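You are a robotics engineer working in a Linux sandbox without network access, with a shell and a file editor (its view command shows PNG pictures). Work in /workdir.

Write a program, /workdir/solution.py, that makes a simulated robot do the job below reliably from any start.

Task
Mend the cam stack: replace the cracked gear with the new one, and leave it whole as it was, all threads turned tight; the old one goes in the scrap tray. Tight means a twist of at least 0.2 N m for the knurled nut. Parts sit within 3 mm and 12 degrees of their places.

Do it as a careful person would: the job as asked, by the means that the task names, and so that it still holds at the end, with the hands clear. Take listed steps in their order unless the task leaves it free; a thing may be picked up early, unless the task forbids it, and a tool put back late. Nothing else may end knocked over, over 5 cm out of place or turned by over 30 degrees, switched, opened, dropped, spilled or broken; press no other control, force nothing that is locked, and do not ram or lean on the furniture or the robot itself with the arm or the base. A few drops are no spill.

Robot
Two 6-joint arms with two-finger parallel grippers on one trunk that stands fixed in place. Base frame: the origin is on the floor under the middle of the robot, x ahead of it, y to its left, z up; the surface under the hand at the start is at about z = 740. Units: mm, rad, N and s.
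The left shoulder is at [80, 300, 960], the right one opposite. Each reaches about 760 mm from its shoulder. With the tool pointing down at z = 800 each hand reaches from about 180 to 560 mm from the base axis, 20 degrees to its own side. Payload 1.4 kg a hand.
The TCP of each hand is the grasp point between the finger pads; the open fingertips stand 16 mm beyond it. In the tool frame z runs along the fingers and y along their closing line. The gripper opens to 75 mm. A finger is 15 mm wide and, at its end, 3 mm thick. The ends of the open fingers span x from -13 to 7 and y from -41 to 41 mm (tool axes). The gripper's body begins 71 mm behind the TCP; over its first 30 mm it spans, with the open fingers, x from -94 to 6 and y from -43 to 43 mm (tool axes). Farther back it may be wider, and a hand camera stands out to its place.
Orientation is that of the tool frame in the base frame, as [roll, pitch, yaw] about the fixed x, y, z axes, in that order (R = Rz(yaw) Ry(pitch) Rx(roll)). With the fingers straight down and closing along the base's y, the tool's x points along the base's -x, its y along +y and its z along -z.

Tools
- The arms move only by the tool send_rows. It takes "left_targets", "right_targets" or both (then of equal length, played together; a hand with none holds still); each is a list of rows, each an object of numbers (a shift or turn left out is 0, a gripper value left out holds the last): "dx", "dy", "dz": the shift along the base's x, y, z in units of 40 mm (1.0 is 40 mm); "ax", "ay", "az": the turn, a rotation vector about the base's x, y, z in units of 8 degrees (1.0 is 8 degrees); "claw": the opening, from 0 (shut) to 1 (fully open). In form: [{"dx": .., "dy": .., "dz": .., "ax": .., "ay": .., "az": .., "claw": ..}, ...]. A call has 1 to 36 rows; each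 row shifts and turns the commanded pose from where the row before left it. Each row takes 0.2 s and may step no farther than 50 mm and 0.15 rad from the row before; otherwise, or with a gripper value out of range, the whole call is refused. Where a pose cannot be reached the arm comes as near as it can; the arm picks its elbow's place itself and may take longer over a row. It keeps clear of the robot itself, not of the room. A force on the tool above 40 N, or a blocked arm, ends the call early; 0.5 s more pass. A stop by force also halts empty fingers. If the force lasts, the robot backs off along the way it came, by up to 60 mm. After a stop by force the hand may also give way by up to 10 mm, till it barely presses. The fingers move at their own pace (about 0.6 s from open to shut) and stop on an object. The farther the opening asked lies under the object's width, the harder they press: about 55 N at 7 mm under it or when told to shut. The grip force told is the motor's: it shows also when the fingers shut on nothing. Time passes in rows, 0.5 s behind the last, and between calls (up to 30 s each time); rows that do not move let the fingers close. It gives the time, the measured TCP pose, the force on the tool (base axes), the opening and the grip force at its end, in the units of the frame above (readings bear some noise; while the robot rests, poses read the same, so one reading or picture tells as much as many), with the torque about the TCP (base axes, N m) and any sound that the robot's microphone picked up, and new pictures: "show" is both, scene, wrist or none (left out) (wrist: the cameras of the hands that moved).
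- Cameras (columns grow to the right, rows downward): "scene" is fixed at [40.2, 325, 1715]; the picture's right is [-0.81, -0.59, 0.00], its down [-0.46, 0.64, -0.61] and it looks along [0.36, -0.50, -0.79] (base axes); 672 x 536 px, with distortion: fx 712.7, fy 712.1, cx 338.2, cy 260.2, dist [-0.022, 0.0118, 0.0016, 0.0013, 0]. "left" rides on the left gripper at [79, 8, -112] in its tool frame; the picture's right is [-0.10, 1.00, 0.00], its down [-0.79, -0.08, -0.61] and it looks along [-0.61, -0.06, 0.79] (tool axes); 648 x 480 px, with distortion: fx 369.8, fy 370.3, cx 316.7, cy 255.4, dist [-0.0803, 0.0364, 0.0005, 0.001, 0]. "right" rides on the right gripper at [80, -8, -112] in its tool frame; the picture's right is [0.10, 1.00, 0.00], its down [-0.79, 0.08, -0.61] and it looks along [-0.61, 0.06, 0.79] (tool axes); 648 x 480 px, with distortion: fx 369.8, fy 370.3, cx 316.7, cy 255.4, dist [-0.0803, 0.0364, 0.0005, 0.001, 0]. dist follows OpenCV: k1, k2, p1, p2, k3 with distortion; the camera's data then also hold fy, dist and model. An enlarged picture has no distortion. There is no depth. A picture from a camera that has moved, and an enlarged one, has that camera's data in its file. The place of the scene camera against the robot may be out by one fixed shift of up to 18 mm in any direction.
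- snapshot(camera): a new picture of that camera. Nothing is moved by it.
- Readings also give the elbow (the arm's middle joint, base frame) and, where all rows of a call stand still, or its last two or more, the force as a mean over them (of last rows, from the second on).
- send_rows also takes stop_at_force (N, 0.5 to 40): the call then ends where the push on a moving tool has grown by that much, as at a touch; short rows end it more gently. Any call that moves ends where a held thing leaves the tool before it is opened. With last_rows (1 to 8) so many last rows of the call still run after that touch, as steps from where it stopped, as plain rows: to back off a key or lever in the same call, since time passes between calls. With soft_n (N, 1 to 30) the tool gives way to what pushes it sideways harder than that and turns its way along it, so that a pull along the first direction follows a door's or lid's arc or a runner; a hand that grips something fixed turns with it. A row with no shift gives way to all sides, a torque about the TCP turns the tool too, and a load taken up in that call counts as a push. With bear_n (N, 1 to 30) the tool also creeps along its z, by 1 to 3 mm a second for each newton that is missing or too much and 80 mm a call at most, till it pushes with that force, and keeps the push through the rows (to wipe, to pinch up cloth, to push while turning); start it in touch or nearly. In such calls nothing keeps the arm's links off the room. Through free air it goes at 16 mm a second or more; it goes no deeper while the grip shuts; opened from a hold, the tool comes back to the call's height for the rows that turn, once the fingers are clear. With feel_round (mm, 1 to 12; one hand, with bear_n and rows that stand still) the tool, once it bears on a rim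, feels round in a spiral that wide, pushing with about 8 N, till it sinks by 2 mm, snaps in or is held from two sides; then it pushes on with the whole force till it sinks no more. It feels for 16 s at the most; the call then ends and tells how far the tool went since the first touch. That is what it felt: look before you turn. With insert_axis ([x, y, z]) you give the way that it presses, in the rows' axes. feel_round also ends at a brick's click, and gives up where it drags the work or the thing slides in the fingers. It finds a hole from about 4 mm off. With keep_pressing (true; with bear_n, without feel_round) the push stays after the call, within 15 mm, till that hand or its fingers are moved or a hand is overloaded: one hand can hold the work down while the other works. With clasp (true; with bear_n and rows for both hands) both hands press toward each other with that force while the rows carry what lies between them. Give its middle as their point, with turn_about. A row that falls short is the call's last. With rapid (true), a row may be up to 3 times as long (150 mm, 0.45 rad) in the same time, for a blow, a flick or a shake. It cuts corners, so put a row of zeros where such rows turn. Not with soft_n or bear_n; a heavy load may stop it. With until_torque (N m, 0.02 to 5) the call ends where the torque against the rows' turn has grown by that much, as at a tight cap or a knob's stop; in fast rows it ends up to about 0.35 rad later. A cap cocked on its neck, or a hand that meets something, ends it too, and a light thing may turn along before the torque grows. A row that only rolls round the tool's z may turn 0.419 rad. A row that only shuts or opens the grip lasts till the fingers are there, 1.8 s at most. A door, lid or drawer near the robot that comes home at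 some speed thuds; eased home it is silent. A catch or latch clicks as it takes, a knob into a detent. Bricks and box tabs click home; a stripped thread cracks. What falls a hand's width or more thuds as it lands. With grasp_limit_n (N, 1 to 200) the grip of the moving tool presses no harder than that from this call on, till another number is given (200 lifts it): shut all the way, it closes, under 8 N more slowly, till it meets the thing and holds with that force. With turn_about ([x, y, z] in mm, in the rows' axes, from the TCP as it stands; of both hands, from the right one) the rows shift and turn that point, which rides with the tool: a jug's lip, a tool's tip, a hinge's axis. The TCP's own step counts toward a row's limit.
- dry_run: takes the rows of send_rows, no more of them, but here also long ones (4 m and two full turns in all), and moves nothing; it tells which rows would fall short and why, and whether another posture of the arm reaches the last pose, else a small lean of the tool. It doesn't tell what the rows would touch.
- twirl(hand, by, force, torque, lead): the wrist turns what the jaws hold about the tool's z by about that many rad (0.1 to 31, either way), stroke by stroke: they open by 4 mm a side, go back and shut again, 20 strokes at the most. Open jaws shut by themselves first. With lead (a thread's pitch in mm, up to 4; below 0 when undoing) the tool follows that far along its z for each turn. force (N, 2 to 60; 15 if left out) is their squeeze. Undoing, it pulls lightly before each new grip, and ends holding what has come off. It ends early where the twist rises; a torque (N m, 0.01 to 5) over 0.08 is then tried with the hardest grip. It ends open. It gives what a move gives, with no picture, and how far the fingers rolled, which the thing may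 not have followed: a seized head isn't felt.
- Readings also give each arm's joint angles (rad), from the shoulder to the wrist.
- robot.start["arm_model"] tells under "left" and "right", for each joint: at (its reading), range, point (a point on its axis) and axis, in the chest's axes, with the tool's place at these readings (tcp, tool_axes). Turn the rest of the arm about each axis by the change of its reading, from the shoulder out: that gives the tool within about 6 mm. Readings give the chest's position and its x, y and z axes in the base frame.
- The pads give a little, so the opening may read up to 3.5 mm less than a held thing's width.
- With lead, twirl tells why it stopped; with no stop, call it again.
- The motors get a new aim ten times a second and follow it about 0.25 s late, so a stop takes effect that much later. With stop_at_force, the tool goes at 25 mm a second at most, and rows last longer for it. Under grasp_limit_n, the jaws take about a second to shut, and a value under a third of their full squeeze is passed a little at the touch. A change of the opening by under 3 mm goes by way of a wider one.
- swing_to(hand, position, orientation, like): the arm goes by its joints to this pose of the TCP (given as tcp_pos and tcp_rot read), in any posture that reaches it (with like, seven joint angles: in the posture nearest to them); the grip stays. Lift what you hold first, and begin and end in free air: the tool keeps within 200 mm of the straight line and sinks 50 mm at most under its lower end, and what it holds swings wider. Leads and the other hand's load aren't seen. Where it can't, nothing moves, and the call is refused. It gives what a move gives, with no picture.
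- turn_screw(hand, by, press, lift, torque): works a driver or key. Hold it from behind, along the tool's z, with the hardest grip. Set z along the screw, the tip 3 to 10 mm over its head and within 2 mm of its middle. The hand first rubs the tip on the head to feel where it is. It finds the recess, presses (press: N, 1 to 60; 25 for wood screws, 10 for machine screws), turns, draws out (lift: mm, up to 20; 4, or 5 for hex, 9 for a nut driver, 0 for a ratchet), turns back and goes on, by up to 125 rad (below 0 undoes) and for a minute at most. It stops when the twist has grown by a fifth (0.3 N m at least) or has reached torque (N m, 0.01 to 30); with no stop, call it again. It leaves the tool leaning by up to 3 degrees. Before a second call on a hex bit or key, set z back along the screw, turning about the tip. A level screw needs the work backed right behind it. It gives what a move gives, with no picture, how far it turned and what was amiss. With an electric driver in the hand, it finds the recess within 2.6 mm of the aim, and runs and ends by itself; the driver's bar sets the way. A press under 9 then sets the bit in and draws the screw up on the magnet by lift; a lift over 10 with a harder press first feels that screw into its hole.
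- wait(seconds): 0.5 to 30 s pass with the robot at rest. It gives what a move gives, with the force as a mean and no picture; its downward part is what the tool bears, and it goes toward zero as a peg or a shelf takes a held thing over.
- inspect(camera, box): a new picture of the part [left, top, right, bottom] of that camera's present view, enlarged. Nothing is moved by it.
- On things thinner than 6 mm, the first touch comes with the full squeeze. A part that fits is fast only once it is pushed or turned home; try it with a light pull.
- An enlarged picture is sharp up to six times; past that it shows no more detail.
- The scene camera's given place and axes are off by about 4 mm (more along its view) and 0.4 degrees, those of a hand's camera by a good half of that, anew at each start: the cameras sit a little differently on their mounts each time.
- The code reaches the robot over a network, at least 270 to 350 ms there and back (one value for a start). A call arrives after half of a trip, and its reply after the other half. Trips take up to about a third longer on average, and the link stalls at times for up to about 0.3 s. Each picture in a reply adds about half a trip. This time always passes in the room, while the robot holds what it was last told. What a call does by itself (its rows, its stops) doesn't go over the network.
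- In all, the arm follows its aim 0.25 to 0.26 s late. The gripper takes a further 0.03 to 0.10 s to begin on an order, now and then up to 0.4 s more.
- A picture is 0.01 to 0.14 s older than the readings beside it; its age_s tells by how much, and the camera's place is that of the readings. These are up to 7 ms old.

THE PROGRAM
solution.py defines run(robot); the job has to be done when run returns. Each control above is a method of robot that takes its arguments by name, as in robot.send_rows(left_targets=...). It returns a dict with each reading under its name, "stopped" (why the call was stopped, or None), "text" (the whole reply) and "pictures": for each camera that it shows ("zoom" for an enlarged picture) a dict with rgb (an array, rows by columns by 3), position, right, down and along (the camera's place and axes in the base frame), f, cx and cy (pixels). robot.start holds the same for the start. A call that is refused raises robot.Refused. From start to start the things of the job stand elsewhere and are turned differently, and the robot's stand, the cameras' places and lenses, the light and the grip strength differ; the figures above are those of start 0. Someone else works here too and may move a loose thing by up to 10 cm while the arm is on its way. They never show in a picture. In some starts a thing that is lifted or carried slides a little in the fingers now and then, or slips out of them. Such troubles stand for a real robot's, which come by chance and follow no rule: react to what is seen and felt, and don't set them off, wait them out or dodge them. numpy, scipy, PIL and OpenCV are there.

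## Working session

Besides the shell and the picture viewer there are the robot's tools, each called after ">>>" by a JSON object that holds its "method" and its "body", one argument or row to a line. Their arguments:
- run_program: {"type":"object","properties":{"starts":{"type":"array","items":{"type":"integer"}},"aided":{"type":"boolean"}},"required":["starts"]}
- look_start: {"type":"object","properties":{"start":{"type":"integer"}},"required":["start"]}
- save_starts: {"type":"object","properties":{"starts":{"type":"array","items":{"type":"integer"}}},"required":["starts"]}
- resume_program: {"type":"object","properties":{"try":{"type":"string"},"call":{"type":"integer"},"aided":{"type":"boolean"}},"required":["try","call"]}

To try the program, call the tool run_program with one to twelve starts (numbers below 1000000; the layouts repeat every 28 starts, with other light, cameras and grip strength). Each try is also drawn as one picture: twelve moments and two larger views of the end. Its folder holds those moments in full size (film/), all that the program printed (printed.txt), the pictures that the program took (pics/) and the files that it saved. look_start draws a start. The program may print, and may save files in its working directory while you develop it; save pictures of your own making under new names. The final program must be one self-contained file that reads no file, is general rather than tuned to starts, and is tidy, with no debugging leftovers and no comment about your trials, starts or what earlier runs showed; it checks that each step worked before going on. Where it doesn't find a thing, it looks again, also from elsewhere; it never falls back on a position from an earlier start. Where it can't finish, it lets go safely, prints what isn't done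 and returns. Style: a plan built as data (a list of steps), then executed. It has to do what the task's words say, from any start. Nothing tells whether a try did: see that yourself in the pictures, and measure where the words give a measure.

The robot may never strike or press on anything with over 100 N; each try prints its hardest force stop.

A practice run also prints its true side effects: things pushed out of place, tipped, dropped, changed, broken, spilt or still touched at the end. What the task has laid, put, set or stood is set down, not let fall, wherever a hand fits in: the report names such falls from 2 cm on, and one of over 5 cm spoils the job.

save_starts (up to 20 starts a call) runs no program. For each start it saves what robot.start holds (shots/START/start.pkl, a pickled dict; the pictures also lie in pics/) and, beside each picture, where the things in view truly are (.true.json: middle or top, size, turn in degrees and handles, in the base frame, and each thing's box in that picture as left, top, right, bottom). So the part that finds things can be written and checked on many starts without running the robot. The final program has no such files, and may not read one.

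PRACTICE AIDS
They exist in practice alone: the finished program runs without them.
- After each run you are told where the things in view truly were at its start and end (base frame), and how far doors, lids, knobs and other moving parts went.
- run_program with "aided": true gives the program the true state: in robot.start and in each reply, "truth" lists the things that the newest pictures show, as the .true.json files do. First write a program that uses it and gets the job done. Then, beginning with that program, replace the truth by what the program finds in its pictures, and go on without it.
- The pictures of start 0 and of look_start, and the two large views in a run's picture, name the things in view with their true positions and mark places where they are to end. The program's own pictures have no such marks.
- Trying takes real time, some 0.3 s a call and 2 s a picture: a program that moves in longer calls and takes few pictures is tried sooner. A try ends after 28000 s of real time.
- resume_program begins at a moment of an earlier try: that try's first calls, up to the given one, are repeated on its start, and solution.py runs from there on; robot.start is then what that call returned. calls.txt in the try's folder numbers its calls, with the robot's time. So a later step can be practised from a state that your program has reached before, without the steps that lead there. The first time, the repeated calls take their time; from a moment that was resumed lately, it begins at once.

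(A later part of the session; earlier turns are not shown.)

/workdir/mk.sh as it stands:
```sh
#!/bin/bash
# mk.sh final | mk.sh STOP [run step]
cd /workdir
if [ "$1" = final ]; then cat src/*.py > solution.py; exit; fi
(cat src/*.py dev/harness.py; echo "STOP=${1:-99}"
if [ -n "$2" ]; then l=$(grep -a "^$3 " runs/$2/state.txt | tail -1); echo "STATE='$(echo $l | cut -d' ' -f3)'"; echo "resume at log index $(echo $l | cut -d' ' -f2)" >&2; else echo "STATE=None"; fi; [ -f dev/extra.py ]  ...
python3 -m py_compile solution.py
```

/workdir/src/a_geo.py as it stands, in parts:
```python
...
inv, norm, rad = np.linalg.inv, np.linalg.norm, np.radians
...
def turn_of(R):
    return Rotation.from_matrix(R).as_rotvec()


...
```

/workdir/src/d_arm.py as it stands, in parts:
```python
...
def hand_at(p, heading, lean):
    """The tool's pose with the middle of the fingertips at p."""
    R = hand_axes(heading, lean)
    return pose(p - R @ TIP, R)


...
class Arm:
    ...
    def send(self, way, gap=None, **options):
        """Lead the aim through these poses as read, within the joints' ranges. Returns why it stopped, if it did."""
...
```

View /workdir/tmp/m.png

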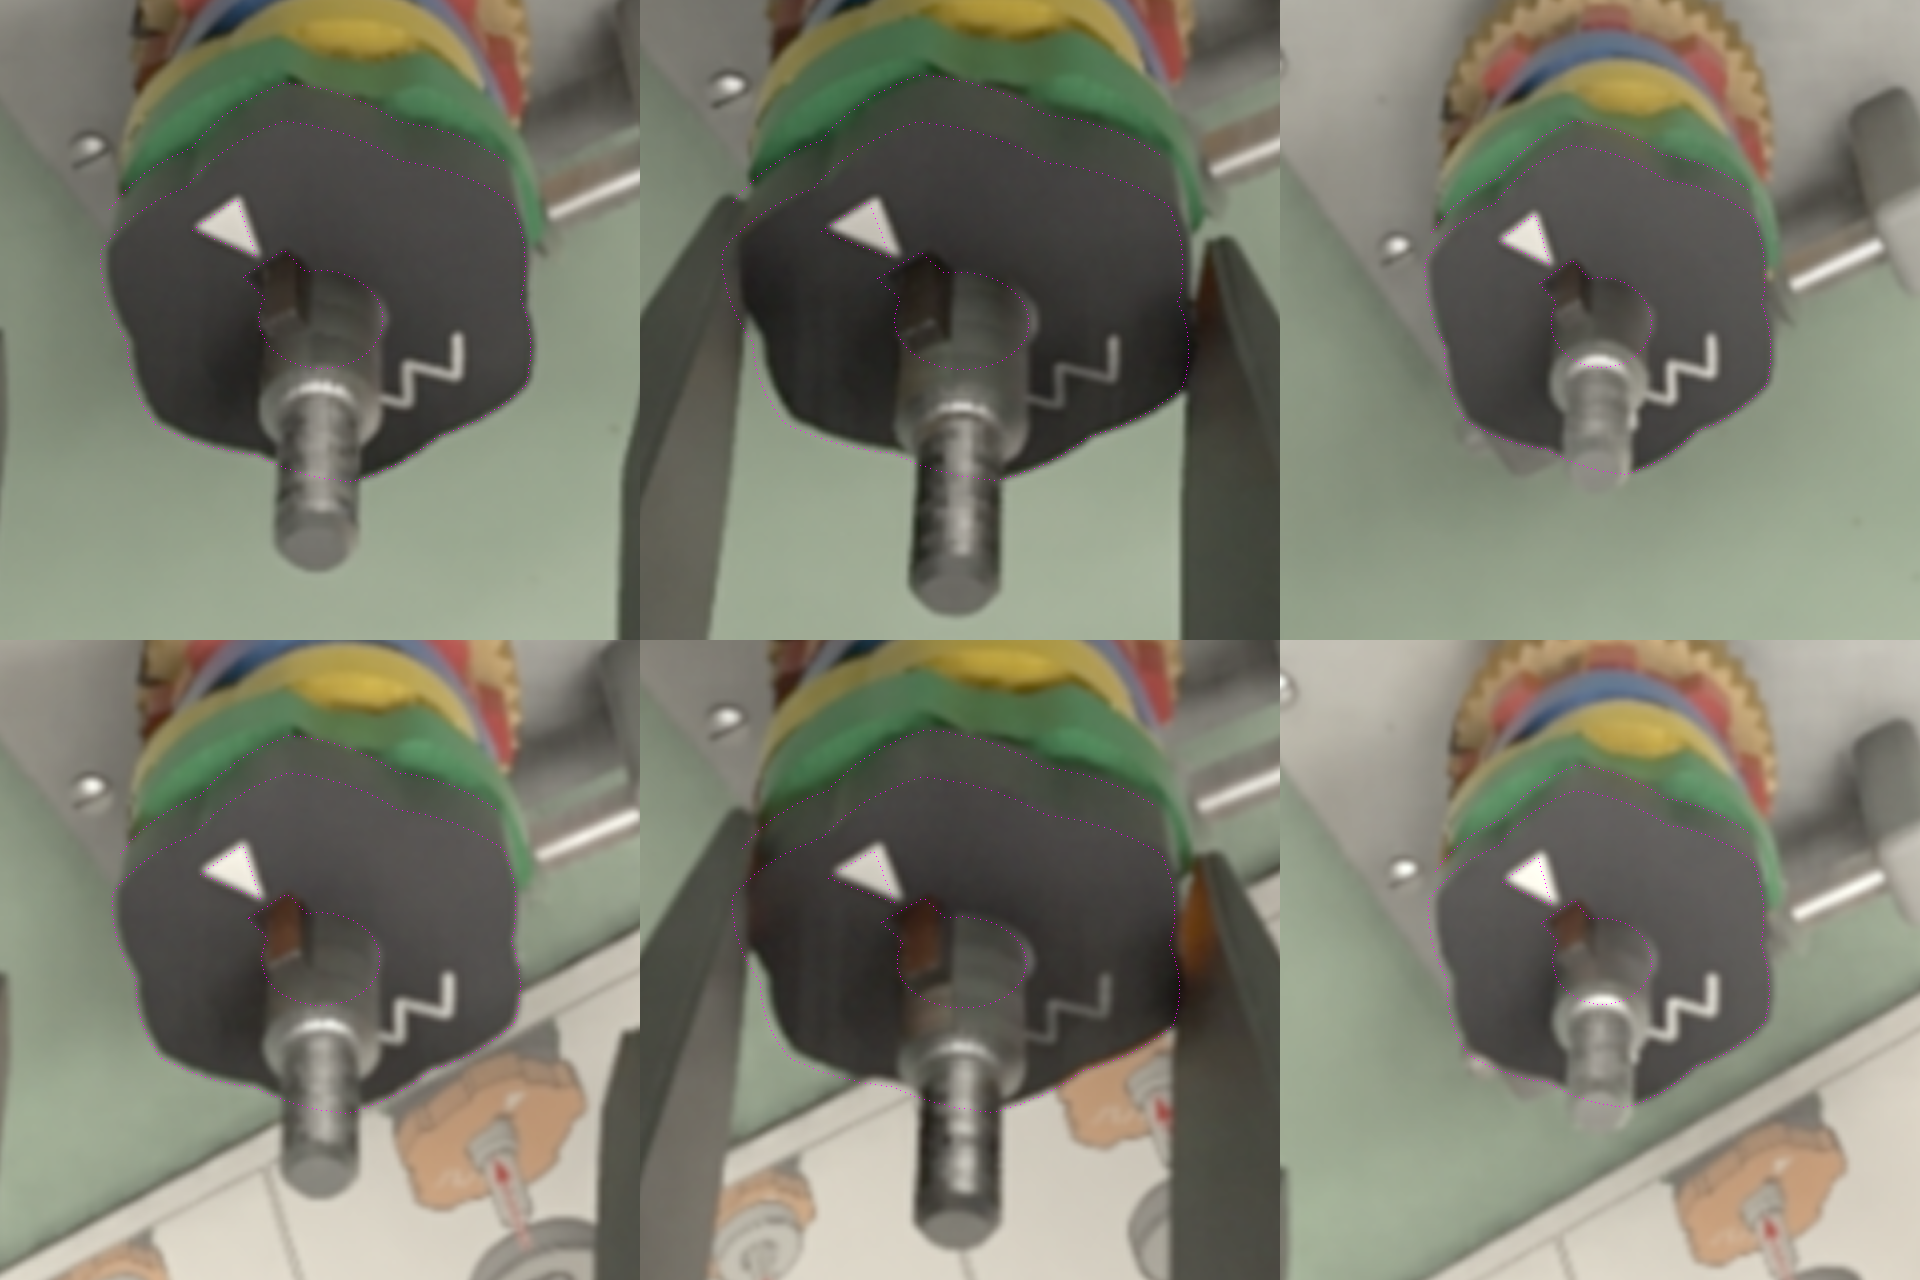

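```bash
cd /workdir && cat > dev/extra.py <<'E'
def plan(job):
    def probe():
        import re
        arm = job.arm; r = arm.robot
        arm.send([hand_at((380, -150, 900), 0, 10)])
        first = True
        for z in (745, 790, 850):
          for y in (-400, -310, -240, -150, -50, 50):
            out = []
            for h, lean in ((-70, 10), (-35, 10), (0, 10), (45, 10), (90, 10), (130, 10), (-35, 0), (0, 33)):
                T = hand_at((390, y, z), h, lean)
                row = dict(zip(("dx", "dy", "dz", "ax", "ay", "az"), np.r_[(T[:3, 3] - arm.aim[:3, 3]) / 40, turn_of(T[:3, :3] @ arm.aim[:3, :3].T) / rad(8)].tolist()))
                try: t = r.dry_run(right_targets=[row] + [{'dx': -6 / 40}] * 35)['text']
                except r.Refused as e: t = str(e)
                if first: print(t); first = False
                m = re.search(r"row (\d+)[^;\n]*", t)
                out.append('%s%s' % (390 - 6 * (int(m.group(1)) - 1), 'B' if 'body' in m.group(0) else 'j') if m else 'ok')
            print('P', z, y, out)
    return [('probe', probe)]
E
./mk.sh 99; rm dev/extra.py
```

```text
(no output)
```

>>> {"method": "run_program", "body": {
  "starts": [0],
  "aided": true
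}}

```text
start 0: the program ran to its end; ended at 46 s after 145 calls; force stops 0; side effects: none; picture: runs/013_start0/film.png
truly, at the start (base frame, mm): new gear middle [368.0, -72.0, 748.0], turned 138.0 degrees; pattern cam middle [464.0, -130.0, 795.0], turned -90.0 degrees; pattern cam middle [464.0, -131.0, 805.0], turned -90.0 degrees; pattern cam middle [464.0, -130.0, 815.0], turned -90.0 degrees; pattern cam middle [464.0, -130.0, 825.0], turned -90.0 degrees; pattern cam middle [464.0, -130.0, 835.0], turned -90.0 degrees; pattern cam middle [464.0, -131.0, 845.0], turned -90.0 degrees; pressure plate middle [464.0, -130.0, 854.0], turned -90.0 degrees; knurled nut middle [464.0, -130.0, 865.0], turned -90.0 degrees; cracked gear middle [464.0, -130.0, 782.0], turned -90.0 degrees; scrap top [488.0, 38.0, 744.0], turned -65.0 degrees; top end bell middle [449.0, 250.0, 764.0], turned -90.0 degrees; thick washer middle [419.0, 143.0, 744.0], turned -90.0 degrees; thick washer middle [474.0, 143.0, 744.0], turned -90.0 degrees; thumb nut middle [549.0, 310.0, 747.0], turned -90.0 degrees; thumb nut middle [549.0, 250.0, 747.0], turned -90.0 degrees
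truly, at the end (base frame, mm): new gear middle [368.0, -72.0, 748.0], turned 138.0 degrees; pattern cam middle [464.0, -130.0, 795.0], turned -90.0 degrees; pattern cam middle [464.0, -131.0, 805.0], turned -90.0 degrees; pattern cam middle [464.0, -130.0, 815.0], turned -90.0 degrees; pattern cam middle [464.0, -130.0, 825.0], turned -90.0 degrees; pattern cam middle [464.0, -130.0, 835.0], turned -90.0 degrees; pattern cam middle [464.0, -131.0, 845.0], turned -90.0 degrees; pressure plate middle [464.0, -130.0, 854.0], turned -90.0 degrees; knurled nut middle [464.0, -130.0, 865.0], turned -90.0 degrees; cracked gear middle [464.0, -130.0, 782.0], turned -90.0 degrees; scrap top [488.0, 38.0, 744.0], turned -65.0 degrees; scrap tray middle [488.0, 38.0, 751.0], turned -65.0 degrees; top end bell middle [449.0, 250.0, 764.0], turned -90.0 degrees; thick washer middle [419.0, 143.0, 744.0], turned -90.0 degrees; thick washer middle [474.0, 143.0, 744.0], turned -90.0 degrees; thumb nut middle [549.0, 310.0, 747.0], turned -90.0 degrees
right hand would fall short: row 29, 30, 31, 32, 33, 34, 35, 36 (row 29: the arm would meet the robot's body; short by 8.0 mm and 0.0 rad; no clear posture reaches the last pose from here)
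P 745 -400 ['222B', '264B', '276B', '216B', '222B', '390j', '186B', '318B']
P 745 -310 ['222B', '258B', '276B', '240B', '222B', '390j', '198B', '318B']
P 745 -240 ['222B', '258B', '276B', '240B', '222B', '258B', '198B', '318B']
P 745 -150 ['222B', '258B', '276B', '240B', '222B', '258B', '198B', '318B']
P 745 -50 ['264j', '258B', '276B', '240B', '222B', '258B', '198B', '318B']
P 745 50 ['354j', '264B', '276B', '240B', '222B', '258B', '198B', '318B']
P 790 -400 ['222B', '204B', '180B', '216B', '222B', '390j', '186B', '318B']
P 790 -310 ['222B', '210B', '222B', '216B', '222B', '390j', '198B', '318B']
P 790 -240 ['222B', '210B', '198B', '216B', '222B', '234B', '198B', '318B']
P 790 -150 ['222B', '210B', '180B', '216B', '222B', '234B', '198B', '318B']
P 790 -50 ['264j', '210B', '180B', '216B', '222B', '234B', '198B', '318B']
P 790 50 ['354j', '210B', '180B', '216B', '222B', '234B', '198B', '318B']
P 850 -400 ['198B', '216B', 'ok', '192B', '216j', '390j', '186B', 'ok']
P 850 -310 ['198B', '204B', '246B', '192B', '198B', '390j', '192B', '270B']
P 850 -240 ['198B', '186B', '228B', '198B', '198B', '198B', '186B', '252B']
P 850 -150 ['198B', '186B', 'ok', '192B', '198B', '198B', '186B', 'ok']
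P 850 -50 ['264j', '186B', 'ok', '192B', '198B', '198B', '186B', 'ok']
P 850 50 ['354j', '186B', 'ok', '192B', '198B', '198B', '186B', 'ok']
The cam stack is mended.
END t 2 wall 95
```

```bash
cd /workdir && ls && wc -l src/*.py && cat mk.sh && cat src/a_geo.py src/b_parts.py
```

```text
__pycache__
dev
ed.py
j1.py
j2.py
j3.py
mk.sh
mont.py
pics
runs
shots
solution.py
src
st.sh
start0
summ.py
t.py
t10.py
t11.py
t12.py
t13.py
t14.py
t15.py
t16.py
t2.py
t3.py
t4.py
t5.py
t6.py
t7.py
t8.py
t9.py
tmp
v1.py
v2.py
v3.py
v4.py
  124 src/a_geo.py
  105 src/b_parts.py
  275 src/c_vision.py
  151 src/d_arm.py
  573 src/e_job.py
 1228 total
#!/bin/bash
# mk.sh final | mk.sh STOP [run step]
cd /workdir
if [ "$1" = final ]; then cat src/*.py > solution.py; exit; fi
(cat src/*.py dev/harness.py; echo "STOP=${1:-99}"
if [ -n "$2" ]; then l=$(grep -a "^$3 " runs/$2/state.txt | tail -1); echo "STATE='$(echo $l | cut -d' ' -f3)'"; echo "resume at log index $(echo $l | cut -d' ' -f2)" >&2; else echo "STATE=None"; fi; [ -f dev/extra.py ] && cat dev/extra.py ) > solution.py
python3 -m py_compile solution.py
from copy import copy
from dataclasses import dataclass

import cv2
import numpy as np
from scipy.spatial.transform import Rotation

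inv, norm, rad = np.linalg.inv, np.linalg.norm, np.radians


# ---------------------------------------------------------------- geometry

def pose(p=(0, 0, 0), R=np.eye(3)):
    T = np.eye(4)
    T[:3, :3], T[:3, 3] = R, p
    return T


def turn(v):
    return cv2.Rodrigues(np.array(v, float))[0]


def turn_of(R):
    return Rotation.from_matrix(R).as_rotvec()


def euler(degrees):
    return Rotation.from_euler("xyz", degrees, degrees=True).as_matrix()


def apply(T, P):
    return np.asarray(P, float) @ T[:3, :3].T + T[:3, 3]


def nudged(T, d):
    """T shifted by d[:3] and turned by d[3:], both in its own axes."""
    return T @ pose(d[:3], turn(d[3:]))


def offset(A, B):
    """The nudge that takes A to B."""
    D = inv(A) @ B
    return np.r_[D[:3, 3], turn_of(D[:3, :3])]


def wrap(degrees):
    return (degrees + 180) % 360 - 180


def flat(x, y, z, yaw=0):
    return pose((x, y, z), euler((0, 0, yaw)))


def yaw_of(T):
    return np.degrees(np.arctan2(T[1, 0], T[0, 0]))


def tilt_of(T):
    return np.degrees(np.arccos(np.clip(T[2, 2], -1, 1)))


def hand_axes(heading, lean):
    """Fingers down, the camera looking along heading, the fingertips leaning that way by lean."""
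    return euler((0, -lean, heading)) @ np.diag([-1.0, 1, -1])


def between(A, B, share):
    return pose(A[:3, 3] + share * (B[:3, 3] - A[:3, 3]),
                turn(share * turn_of(B[:3, :3] @ A[:3, :3].T)) @ A[:3, :3])


def jacobian(f, x, steps):
    y = f(x)
    return np.array([(f(x + d) - y) / s for d, s in zip(np.diag(steps), steps)]).T


class Links:
    """Kinematics of one arm: a swivel, three parallel joints, a side joint and a roll."""
    JOINTS = [0, 1, 3, 4, 5, 6]

    def __init__(self, start, hand):
        model = start["arm_model"][hand]
        q, self.range, point = (np.array(model[k])[self.JOINTS] for k in ("at", "range", "point"))
        self.base = np.round(start["chest position"]) + [*point[0, :2], point[1, 2]]
        plane = (point - [*point[0, :2], point[1, 2]]) @ turn((0, 0, q[0]))
        upper, fore = np.diff(plane[1:4, ::2], axis=0)
        self.shoulder, self.upper, self.fore = plane[1, 0], norm(upper), norm(fore)
        self.bend = np.arctan2(*fore) - q[1] - q[2]
        self.wrist = (plane[4, ::2] - plane[3, ::2]) @ [np.sin(q[1:4].sum()), np.cos(q[1:4].sum())]
        self.tool = np.zeros(3)
        T = self.forward(q)
        self.tool = (np.round(start["chest position"]) + model["tcp"] - T[:3, 3]) @ T[:3, :3]

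    def forward(self, q):
        a = np.array([q[1], q[1] + q[2] + self.bend, q[1] + q[2] + q[3]])
        lengths = np.array([self.upper, self.fore, self.wrist])
        swivel = turn((0, 0, q[0]))
        R = swivel @ turn((0, a[2], 0)) @ turn((q[4] - np.pi / 2, 0, 0)) @ turn((0, 0, q[5]))
        wrist = swivel @ [self.shoulder + lengths @ np.sin(a), 0, lengths @ np.cos(a)]
        return pose(self.base + wrist + R @ self.tool, R)

    def inverse(self, T):
        """The joint angles with the elbow up; a pose too far off gives a straight arm."""
        w = T[:3, 3] - T[:3, :3] @ self.tool - self.base
        swivel = np.arctan2(w[1], w[0])
        R = turn((0, 0, -swivel)) @ T[:3, :3]
        pitch = np.arctan2(R[0, 2], R[2, 2]) % (2 * np.pi)
        u = np.hypot(w[0], w[1]) - self.shoulder - self.wrist * np.sin(pitch)
        v = w[2] - self.wrist * np.cos(pitch)
        elbow = np.arccos(np.clip((u * u + v * v - self.upper ** 2 - self.fore ** 2)
                                  / (2 * self.upper * self.fore), -1, 1))
        lift = np.arctan2(u, v) - np.arctan2(self.fore * np.sin(elbow),
                                             self.upper + self.fore * np.cos(elbow))
        return np.array([swivel, lift, elbow - self.bend, pitch - lift - elbow + self.bend,
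                         np.pi / 2 - np.arcsin(R[1, 2]), np.arctan2(R[1, 0], R[1, 1])])

    def margin(self, q):
        """Degrees left before a joint's end or a straight elbow."""
        return np.degrees(min(*(q - self.range[:, 0]), *(self.range[:, 1] - q), q[2] + self.bend - 0.35))

    def within(self, q):
        low, high = self.range[:, 0] + rad(2.5), self.range[:, 1] - rad(2.5)
        low[2] = 0.39 - self.bend
        return np.clip(q, low, high)


# ---------------------------------------------------------------- the kit
# The stack's frame has the base's axes, its origin on the floor under the shaft, the key toward -x.
# A part's frame lies in the middle of its top face, its keyway toward -x.

TABLE, BASE_TOP, BOSS, POST_TOP = 740.0, 748.0, 774.0, 794.0
KEY_TOP, SHOULDER, THREAD_TOP, STUD_TOP = 848.0, 858.0, 865.0, 873.0
PITCH = 1.2
KIT_BORDER = 240.0
MAT = np.array([124.0, 139.0, 111.0])


def loop(points, z=0.0):
    """A closed line in a level plane, with its inside to the left."""
    return np.c_[points, np.full(len(points), z)]


def circle(radius, z=0.0, count=60):
    angles = np.arange(count) * 2 * np.pi / count
    return loop(np.c_[np.cos(angles) * radius, np.sin(angles) * radius], z)


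def oblong(x, y, corner):
    ring = circle(1, count=24) @ turn((0, 0, -0.13))
    return corner * ring + np.sign(ring) * (x - corner, y - corner, 0)


def lobed(radii, lobes, phase=0.0, profile=()):
    """A rim that goes from each lobe (0, 1) down to the next hollow (1, 0) by the profile's points."""
    angles = np.arange(0, 360, 0.5)
    share = np.interp(abs(wrap((angles - phase) * lobes)) / 180, *zip((0, 1), *profile, (1, 0)))
    return circle(np.interp(share, (0, 1), radii), count=len(angles))


def box(x, y, z):
    return np.array([(a, b, c) for a in x for b in y for c in z], float)


def tube(radius, low, high):
    return np.r_[circle(radius, low, 16), circle(radius, high, 16)]


def sampled(line, step):
    """Points along an open line, and its direction at each."""
    along = np.r_[0, np.cumsum(norm(np.diff(line, axis=0), axis=1))]
    s = np.arange(step / 2, along[-1], step)
    P, before, after = (np.array([np.interp(s + d, along, c) for c in line.T]).T for d in (0, -step / 3, step / 3))
    return P, (after - before) / norm(after - before, axis=1)[:, None]


def closed(line):
    return np.r_[line, line[:1]]


@dataclass(eq=False)
class Shape:
    """A flat thing: the rim of its top, the holes and marks on it, and how deep its wall shows."""
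    name: str
    colour: tuple
    height: float
    wall: float
    rim: np.ndarray
    marks: list
    period: float = 360
    yaw_step: float = 3
    shine: float = 0.65

    @property
    def radius(self):
        return norm(self.rim, axis=1).max()

    @property
    def body(self):
        return tube(self.radius + 1, -self.height, 0)

    def edges(self, eye):
        """Points on the edges that show from there, and their directions."""
        step = self.radius / 40
        P, D = sampled(closed(self.rim), step)
        foot = P - (0, 0, self.wall)
        sight = (eye - foot)[:, :2] / norm((eye - foot)[:, :2], axis=1)[:, None]
        near = (sight[:, 0] * D[:, 1] - sight[:, 1] * D[:, 0] > 0.3) & ((foot[:, :2] * sight).sum(1) > 0)
        near &= self.wall > 0
        lines = [(P, D), (foot[near], D[near]), *(sampled(closed(mark[::-1]), step) for mark in self.marks)]
        return [np.concatenate(column) for column in zip(*lines)]


BASE = loop([(-37, -62), (53, -62), (53, 62), (-37, 62)])
KEYED_HOLE = loop([(-5.9, -2.7), *np.roll(circle(6.5)[:, :2], 25, 0)[:51], (-5.9, 2.7), (-9.3, 2.7), (-9.3, -2.7)])
ARROW = loop([(-16.8, -2.9), (-10.4, 0), (-16.8, 2.9)])

CAMS = [Shape(name + " cam", colour, 10, 7, lobed((20.85, 23.85), *lobes), [KEYED_HOLE, ARROW])
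        for name, colour, *lobes in (("red", (165, 48, 43), 9, 30, [(0.375, 1), (0.6, 0)]),
                                     ("blue", (48, 82, 142), 3, 30, [(0.2, 0.92), (0.8, 0.08)]),
                                     ("yellow", (200, 162, 42), 4, 45, [(0.33, 0.87), (0.67, 0.5)]),
                                     ("green", (52, 122, 65), 4, 0, [(0.6, 1), (0.845, 0)]),
                                     ("black", (46, 43, 42), 6, 30),
                                     ("orange", (190, 95, 38), 5, 54, [(0.44, 1), (0.555, 0)]))]
OLD_GEAR, NEW_GEAR = (Shape(name, colour, 16, 16, lobed((24, 26), 40), [KEYED_HOLE], yaw_step=1.5)
                      for name, colour in (("cracked gear", (195, 152, 80)), ("new gear", (235, 232, 222))))
PLATE = Shape("pressure plate", (160, 156, 150), 8, 0, circle(16.8, -1.15, 360), [circle(7, -0.3, 360)],
              yaw_step=360, shine=1.0)
NUT = Shape("knurled nut", (115, 88, 26), 15, 9.7, lobed((12, 13), 20), [circle(4.25)], period=18, shine=1.5)
TRAY = Shape("scrap tray", (165, 48, 43), 22, 22, oblong(54, 44, 8), [], period=180, shine=0.9)
```

```bash
cd /workdir && cat src/c_vision.py
```

```text
# ---------------------------------------------------------------- vision

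MOUNT = pose((79.56, -7.77, -111.8), euler((-37.72, 0, 84.4)))
FINGER = np.array([(16, -6, 2.0), (12, -8.8, 2.58), (4, -16.21, 3.96), (-4, -21.5, 5.35), (-12, -26.7, 6.82),
                   (-28, -37, 13.44), (-44, -47, 20.07), (-64, -60, 29)])   # tool z, far edge x, thickness
FINGER_FRONT, UNDERSIDE, OPEN = 7.49, -63.8, 75.0


def greenness(rgb):
    r, g, b = np.moveaxis(np.log(rgb + 4), -1, 0)
    return g - (r + b) / 2


def likeness(rgb, colour, shine=0.65):
    """1 for that colour, even if lighter or darker by shine (a logarithm); toward 0 for others."""
    d = np.log((rgb + 10) / np.add(colour, 10))
    light = d.mean(-1)
    return np.exp(-((d - light[..., None]) ** 2).sum(-1) / 0.06 - (light / shine) ** 4)


def is_mat(rgb):
    return (abs(greenness(rgb) - greenness(MAT)) < 0.065) & (likeness(rgb, MAT, 0.9) > 0.1)


def is_metal(rgb):
    return (abs(greenness(rgb) - 0.03) < 0.065) & (likeness(rgb, PLATE.colour) > 0.1)


def blurred(image, sigma):
    return cv2.GaussianBlur(image.astype(np.float32), (0, 0), sigma)


def colour_balance(rgb):
    """The gains that give the mat, the largest green thing in view, its own colour."""
    rgb = blurred(rgb, 2)
    green = np.where(rgb.mean(2) > 60, greenness(rgb), 0)
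    counts, bins = np.histogram(green, np.arange(0.07, 0.35, 0.01))
    return MAT / rgb[abs(green - bins[np.argmax(counts)] - 0.005) < 0.02].mean(0)


def fingers(gap):
    """For each finger, its cuts from tip to root, each as four corners in the tool's frame."""
    return [[box((x, FINGER_FRONT), side * (gap / 2 + np.array([0, thick])), [z]) for z, x, thick in FINGER]
            for side in (-1, 1)]


class View:
    """A picture of the hand's camera. T is the camera's pose as far as it is known."""

    def __init__(self, picture, balance):
        self.f = np.array([picture["f"], picture["fy"]])
        self.middle = np.array([picture["cx"], picture["cy"]])
        self.dist = picture["dist"]
        axes = np.array([picture[k] for k in ("right", "down", "along")]).T
        self.T = pose(picture["position"], Rotation.from_matrix(axes).as_matrix())
        self.rgb = blurred(picture["rgb"] * balance, 0.7)

    def pixels(self, X, P):
        C = apply(inv(self.T) @ X, P)
        x, y = np.moveaxis(C[..., :2] / np.maximum(C[..., 2:], 5), -1, 0)
        k1, k2, p1, p2, k3 = self.dist
        r = np.minimum(x * x + y * y, 2)
        g = 1 + r * (k1 + r * (k2 + r * k3))
        return self.middle + self.f * np.stack([x * g + 2 * p1 * x * y + p2 * (r + 2 * x * x),
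                                                y * g + 2 * p2 * x * y + p1 * (r + 2 * y * y)], -1)

    def colours(self, uv):
        """NaN outside the picture and where it is hidden."""
        return cv2.remap(self.rgb, uv.astype(np.float32), None, cv2.INTER_LINEAR, borderValue=[np.nan] * 3)

    def eye(self, X):
        return apply(inv(X), self.T[:3, 3])

    def without(self, X, bodies):
        """The same view less what these convex bodies cover. Both share one T."""
        covered = np.zeros(self.rgb.shape[:2], np.uint8)
        for corners in bodies:
            cv2.fillConvexPoly(covered, cv2.convexHull(self.pixels(X, corners).round().astype(np.int32)), 1)
        view = copy(self)
        view.rgb = np.where(cv2.dilate(covered, np.ones((3, 3)))[..., None], np.float32("nan"), self.rgb)
        return view

    def plan(self, X, reach, scale):
        """The plane z = 0 of X seen from above, columns along x and rows along y."""
        steps = np.arange(-round(reach * scale), round(reach * scale) + 1) / scale
        x, y = np.meshgrid(steps, steps)
        return self.colours(self.pixels(X, np.stack([x, y, 0 * x], -1)))


def any_edge(rgb):
    return norm(rgb[:, 2:] - rgb[:, :-2], axis=2) / (rgb[:, 1:-1].mean(2) + 60)


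def finger_edge(rgb):
    grey = rgb.mean(2)
    return (grey[:, 2:] - grey[:, :-2]) / 150 * (np.roll(grey, 6, 1)[:, 1:-1] < 90)


def base_edge(rgb):
    green = greenness(rgb)
    found = np.roll(is_metal(rgb), 7, 1) & np.roll(abs(green - greenness(MAT)) < 0.065, -7, 1)
    return 3 * (green[:, 2:] - green[:, :-2]) * cv2.dilate(found.astype(np.uint8), np.ones((1, 9)))[:, 1:-1]


def seek_edges(view, X, P, D, reach, strength):
    """Across each model edge, the place of the picture's edge: (shown, found, pixels, normals)."""
    uv = view.pixels(X, P)
    t = view.pixels(X, P + 0.1 * D) - uv
    normal = np.c_[-t[:, 1], t[:, 0]] / norm(t, axis=1)[:, None]
    s = np.arange(-reach - 4.5, reach + 4.6, 0.5)
    rgb = view.colours(uv[:, None] + normal[:, None] * s[:, None])
    value, s = np.maximum(np.nan_to_num(strength(rgb)), 0), s[1:-1]
    peak = 8 + np.argmax((value * np.exp(-(s / reach) ** 2 / 2))[:, 8:-8], axis=1)
    window = peak[:, None] + np.arange(-4, 5)
    near = np.take_along_axis(value, window, 1)
    weight = np.maximum(near - near[:, 4:5] / 2, 1e-9)
    shown = ~np.isnan(rgb[:, len(s) // 2 - 4:len(s) // 2 + 7, 0]).any(1)
    found = (near[:, 4] > 0.03) & (near[:, 4] >= near[:, 3:6].max(1))
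    found &= ~np.isnan(np.take_along_axis(rgb[..., 0], window + 1, 1)).any(1)
    return shown, found, uv + normal * ((weight * s[window]).sum(1) / weight.sum(1))[:, None], normal


@dataclass
class Fit:
    """A pose that was measured, the covariance of a nudge to it, and how well the edges bear it out."""
    X: np.ndarray
    cov: np.ndarray
    count: int
    share: float


def fit_edges(view, X0, edges, strength, reaches, spread):
    """Move a model's edges onto the picture's. They may all be off to one side by a hair."""
    eye = view.eye(X0)
    scale = view.f[0] / norm(edges(eye)[0] - eye, axis=1).mean()
    spread = np.r_[spread, 0.1]
    x = np.zeros(7)
    for reach in reaches:
        P, D = edges(view.eye(nudged(X0, x[:6])))
        reach = max(2.0, reach * scale)
        shown, found, uv, normal = seek_edges(view, nudged(X0, x[:6]), P, D, reach, strength)

        def misses(x):
            return ((view.pixels(nudged(X0, x[:6]), P[found]) - uv[found]) * normal[found]).sum(1) + x[6] * scale

        J = jacobian(misses, x, spread / 1000)
        for _ in range(5):
            miss = misses(x)
            weight = 1 / (1 + (4 * miss / reach) ** 2) / max(1, 0.35 * scale) ** 2
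            H = J.T * weight @ J + np.diag(spread ** -2)
            x = x - np.linalg.solve(H, J.T * weight @ miss + x / spread ** 2)
    good = abs(misses(x)) < max(1, 0.3 * scale)
    return Fit(nudged(X0, x[:6]), inv(H)[:6, :6], good.sum(), (good & shown[found]).sum() / max(shown.sum(), 1))


def fit_mount(view):
    """The camera's pose on the gripper, from the outlines of the wide open fingers."""
    z, far, thick = FINGER[1:-1].T
    lines = []
    for side in (-1, 1):
        lines.append(np.c_[0 * z + FINGER_FRONT, side * (OPEN / 2 + thick), z][::-side])
        lines.append(np.c_[far, 0 * z + side * OPEN / 2, z][:5][::side])
    P, D = (np.concatenate(column) for column in zip(*(sampled(apply(inv(MOUNT), line), 1.5) for line in lines)))
    fit = fit_edges(view, view.T, lambda eye: (P, D), finger_edge, (5, 3, 2, 1, 1), [2.5] * 3 + [0.004] * 3)
    return MOUNT @ inv(fit.X) @ view.T


def base_edges(eye):
    """The outline of the base plate, whose edges are rounded by 2 mm."""
    P, D = sampled(closed(BASE), 2.0)
    straight = norm(P[:, None] - BASE, axis=2).min(1) > 4.5
    P, D = P[straight], D[straight]
    out = np.cross(D, (0, 0, 1))
    axis = P - 2 * out - (0, 0, 2)
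    side = np.cross(D, eye - axis)
    side /= norm(side, axis=1)[:, None]
    return axis + 2 * np.where(side[:, 2:] > 0, side, out), D


def fit_base(view, X, reaches=(4, 2.5, 1.5, 1.5)):
    return fit_edges(view, X, base_edges, base_edge, reaches, [15] * 3 + [0.08] * 3)


def drawn(lines, half, scale):
    """An image of filled lines, each given with its grey, around the origin."""
    image = np.zeros((2 * half + 1, 2 * half + 1), np.uint8)
    for line, grey in lines:
        cv2.fillPoly(image, [np.int32((line[:, :2] * scale + half) * 16)], grey, cv2.LINE_AA, 4)
    return image.astype(np.float32)


def shows(rgb):
    return ~np.isnan(rgb[..., 0])


def summed(image, kernel):
    return cv2.filter2D(image.astype(np.float32), -1, kernel.astype(np.float32), borderType=cv2.BORDER_CONSTANT)


def mean_over(values, shown, kernel, least=0.4):
    """At each place, the mean of the values that show under the kernel."""
    return summed(np.where(shown, values, 0), kernel) / np.maximum(summed(shown, kernel), least * kernel.sum())


def peak_of(score, scale):
    row, column = np.unravel_index(np.argmax(score), score.shape)
    return score[row, column], *(np.array([column, row]) - len(score) // 2) / scale


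def spot_base(view, X, reach):
    """The grey plate on the mat with the many-coloured stack over it, anywhere within reach of X."""
    low, high = (view.plan(X @ flat(0, 0, z), reach + 70, 0.5) for z in (0, 70))
    inside, around = (drawn([(BASE + by * np.sign(BASE), grey) for by, grey in zip(band, (1, 0))], 45, 0.5)
                      for band in ((-2, -22), (16, 4)))
    score = mean_over(is_metal(low), shows(low), inside, 0.6) * mean_over(is_mat(low), shows(low), around, 0.6) ** 2
    score *= blurred(np.where(shows(high), ~is_mat(high) & ~is_metal(high), 0.5), 4)
    score, x, y = peak_of(score, 0.5)
    return X @ flat(x, y, 0), score


def is_free(view, X, radius):
    """Whether nothing but mat shows within radius of X."""
    rgb = view.plan(X, radius, 1)
    disc = (drawn([(circle(radius), 1)], radius, 1) > 0) & shows(rgb)
    return disc.sum() > radius ** 2 and is_mat(rgb)[disc].mean() > 0.97


def grain(image, floor):
    """The direction of edges as two channels of the doubled angle, with strengths up to 1."""
    gx, gy = (np.atleast_3d(cv2.Sobel(image, -1, *d, scale=1 / 8)) for d in ((1, 0), (0, 1)))
    total = (gx * gx + gy * gy).sum(2) + floor ** 2
    return (gx * gx - gy * gy).sum(2) / total, 2 * (gx * gy).sum(2) / total


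def spot_part(view, shape, X, reach, turned):
    """The best match of a thing's top in the plane of X, within reach and turned by so many degrees at most."""
    eye = view.eye(X)
    scale = np.clip(0.8 * view.f[0] / norm(eye), 1, 3) if reach < 40 else 1.0
    wall = shape.wall if reach < 40 and shape is TRAY else 0
    half = round((shape.radius + wall + 3) * scale)
    rgb = view.plan(X, reach + half / scale, scale)
    face = drawn([(0.9 * shape.rim, 1), *((1.2 * mark, 0) for mark in shape.marks)], half, scale)
    colour = np.sqrt(mean_over(likeness(rgb, shape.colour, shape.shine), shows(rgb), face).clip(0))
    field = np.array(grain(blurred(np.log(rgb + 30), 0.8), 0.012))
    shown, field = ~np.isnan(field[0]), np.nan_to_num(field)
    turned = min(turned, shape.period / 2)
    step = shape.yaw_step if reach < 40 else 12
    best = (0, 0, 0, 0)
    for yaw in np.arange(-(turned // step), turned // step + 1) * step:
        rim, *marks = (apply(flat(0, 0, 0, yaw), line) for line in (shape.rim, *shape.marks))
        lines = [(rim + (eye - rim) * wall / (eye[2] + wall), 127), (rim, 255), *((mark, 0) for mark in marks)]
        model = grain(blurred(drawn(lines, half, scale), 0.8), 40)
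        weight = np.hypot(*model)
        match = sum(map(summed, field, model)) / np.maximum(summed(shown, weight), weight.sum() / 2)
        best = max(best, (*peak_of((match * colour)[half:-half, half:-half], scale), yaw))
    return X @ flat(best[1], best[2], 0, best[3]), best[0]


def fit_part(view, shape, X):
    """A thing's pose by its edges. How far off it is, its size tells only roughly."""
    fit = fit_edges(view, X, shape.edges, any_edge, (1.2, 0.8, 0.5), [8, 8, 8, 0.15, 0.15, 0.2])
    eye = view.eye(fit.X)
    doubt = 0.4 * norm(eye) / view.f[0] * eye / shape.radius
    fit.cov[:3, :3] += np.outer(doubt, doubt)
    return fit


def blend(X, spread, fit, loose):
    """X, known to within spread, corrected by a fit. A fit far off means that a loose thing has shifted."""
    d, P = offset(X, fit.X), np.diag(np.square(spread))
    if loose and d @ np.linalg.solve(P + 2 * fit.cov, d) > 18:
        P = P + np.diag([5, 5, 5, 0.15, 0.15, 0]) ** 2
    return nudged(X, P @ np.linalg.solve(P + 2 * fit.cov, d))
```

```bash
cd /workdir && cat src/d_arm.py
```

```text
# ---------------------------------------------------------------- the arm

HAND = "right"
TIP = np.array([0, 0, 16.0])


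class Trouble(Exception):
    """Something went wrong that a new attempt may mend."""


def hand_at(p, heading, lean):
    """The tool's pose with the middle of the fingertips at p."""
    R = hand_axes(heading, lean)
    return pose(p - R @ TIP, R)


def raised(T, by):
    return flat(0, 0, by) @ T


def tip_height(T):
    return apply(T, TIP)[2]


def heading_of(T):
    return wrap(yaw_of(T) + 180)


class Arm:
    """One arm, moved in the stack's frame. From its pictures it learns how its readings err.

    The errors x are those of a Kalman filter. For each joint: an offset, a slope and a bow over its
    angle, its play, and a rest that fades as it moves. Then the shift to the stack's frame, and a
    nudge to the camera's mount."""
    MIDDLE = rad([25, 40, 70, 70, 90, 30])
    SPREAD = np.r_[0.03, 0.03, 0.04, 0.04, 0.02, 0.02, [0.02] * 5, 0.01, [0.015] * 5, 0.01,
                   0.002, 0.001, 0.001, 0.001, 0.002, 0.002, [0.002] * 6, 200, 200, 2, [0.4] * 3, [0.003] * 3]
    REST = slice(24, 30)
    STICKING = np.array([2.0, 5.5, 5.0, 4.0, 2.5, 3.5]) / 1000

    def __init__(self, robot):
        self.robot, self.links = robot, Links(robot.start, HAND)
        self.x, self.P = np.zeros(len(self.SPREAD)), np.diag(self.SPREAD ** 2)
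        self.x[18], self.x[30:32] = -0.004, (-450, 100)
        self.q, self.side, self.strain = self.MIDDLE, np.zeros(6), np.zeros(6)
        self.note(robot.start)
        self.aim = self.read
        picture = robot.start["pictures"][HAND]
        self.balance = colour_balance(picture["rgb"])
        view = View(picture, self.balance)
        self.told_mount, self.mount = inv(self.read) @ view.T, fit_mount(view)

    def note(self, reply):
        self.gap, self.twist = reply[HAND + "_finger_gap"], reply[HAND + "_torque"][2]
        self.read = pose(reply[HAND + "_tcp_pos"], euler(np.degrees(reply[HAND + "_tcp_rot"])))
        self.passed(self.links.inverse(self.read))

    def passed(self, q):
        fade = np.exp(-norm(q - self.q) / 0.5)
        self.side, self.q = np.clip(self.side + (q - self.q) / 0.004, -1, 1), q
        self.x[self.REST] *= fade
        self.P[self.REST] *= fade
        self.P[:, self.REST] *= fade
        self.P[self.REST, self.REST] += np.diag(self.SPREAD[self.REST] ** 2) * (1 - fade ** 2)

    def errors(self, q, x):
        d = q - self.MIDDLE
        terms = [np.ones(6), np.r_[d[:5], np.sin(d[5])], np.r_[d[:5] ** 2, 1 - np.cos(d[5])], self.side, np.ones(6)]
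        return (terms * x[:30].reshape(5, 6)).sum(0)

    def true(self, q, x):
        return pose(x[30:33]) @ self.links.forward(q + self.errors(q, x))

    def tool(self):
        return self.true(self.q, self.x)

    def camera(self, x):
        return nudged(self.true(self.q, x) @ self.mount, x[33:])

    def joints(self, T):
        """What the joints read when the tool truly is at T."""
        q = self.links.inverse(pose(-self.x[30:33]) @ T)
        return q - self.errors(q - self.errors(q, self.x), self.x)

    def reading(self, T):
        return self.links.forward(self.joints(T))

    def reaches(self, T):
        return self.links.margin(self.joints(T)) > 4

    def view(self, picture=None):
        view = View(picture or self.robot.snapshot(camera=HAND)["pictures"][HAND], self.balance)
        self.read = view.T @ inv(self.told_mount)
        self.passed(self.links.inverse(self.read))
        view.T = self.camera(self.x)
        pieces = [np.r_[a, b] for cuts in fingers(self.gap) for a, b in zip(cuts, cuts[1:])]
        return view.without(self.tool(), [*pieces, box((-100, 12), (-70, 70), (UNDERSIDE + 1, -90))])

    def learn(self, view, fit, X, spread, trusted=False):
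        """Take in that a thing which stands at X, to within spread, was seen as in this fit."""
        seen = inv(view.T) @ fit.X

        def miss(x):
            return offset(X, self.camera(x) @ seen)

        y, J = miss(self.x), jacobian(miss, self.x, self.SPREAD / 1000)
        S = J @ self.P @ J.T + 2 * fit.cov + np.diag(np.square(spread))
        surprise = y @ np.linalg.solve(S, y)
        if surprise < 18 or trusted:
            gain = self.P @ J.T @ inv(S * max(1, surprise / 16))
            self.x, self.P = self.x - gain @ y, self.P - gain @ J @ self.P
            view.T[:] = self.camera(self.x)
            fit.X = view.T @ seen

    def send(self, way, gap=None, **options):
        """Lead the aim through these poses as read, within the joints' ranges. Returns why it stopped, if it did."""
        rows, passes = [] if gap is None else [{"claw": min(gap / OPEN, 1.0)}], []
        for T in way:
            q = self.links.within(self.links.inverse(T))
            T = self.links.forward(q)
            shift, swing = T[:3, 3] - self.aim[:3, 3], turn_of(T[:3, :3] @ self.aim[:3, :3].T)
            count = int(max(norm(shift) / 48, norm(swing) / (0.42 if options.get("rapid") else 0.145))) + 1
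            row = dict(zip(("dx", "dy", "dz", "ax", "ay", "az"), (np.r_[shift / 40, swing / rad(8)] / count).tolist()))
            rows += [row] * count
            passes.append(q)
            self.strain = np.clip(self.strain + (q - self.links.inverse(self.aim)) / self.STICKING, -1, 1)
            self.aim = T
        rows.append({})
        for first in range(0, len(rows), 36):
            reply = self.robot.send_rows(**{HAND + "_targets": rows[first:first + 36]}, **options)
            if reply["stopped"]:
                self.note(reply)
                self.aim, self.strain = self.read, np.zeros(6)
                return reply["stopped"]
        for q in passes[:-2]:
            self.passed(q)
        self.note(reply)

    def glide(self, goal, step=10.0):
        """Straight to the goal, by step mm a row. The joints stick, so each is aimed somewhat beyond it."""
        q = self.joints(goal)
        need = np.clip((q - self.q) / 0.002, -1, 1)
        lead = self.links.inverse(self.aim) - self.q + self.STICKING * (need - abs(need) * self.strain)
        end = self.links.forward(q + np.clip(lead, -0.03, 0.03))
        count = int(norm(end[:3, 3] - self.aim[:3, 3]) / step) + 1
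        return self.send([between(self.aim, end, (k + 1) / count) for k in range(count)])

    def miss(self, goal):
        return goal[:3, 3] - self.tool()[:3, 3]
```

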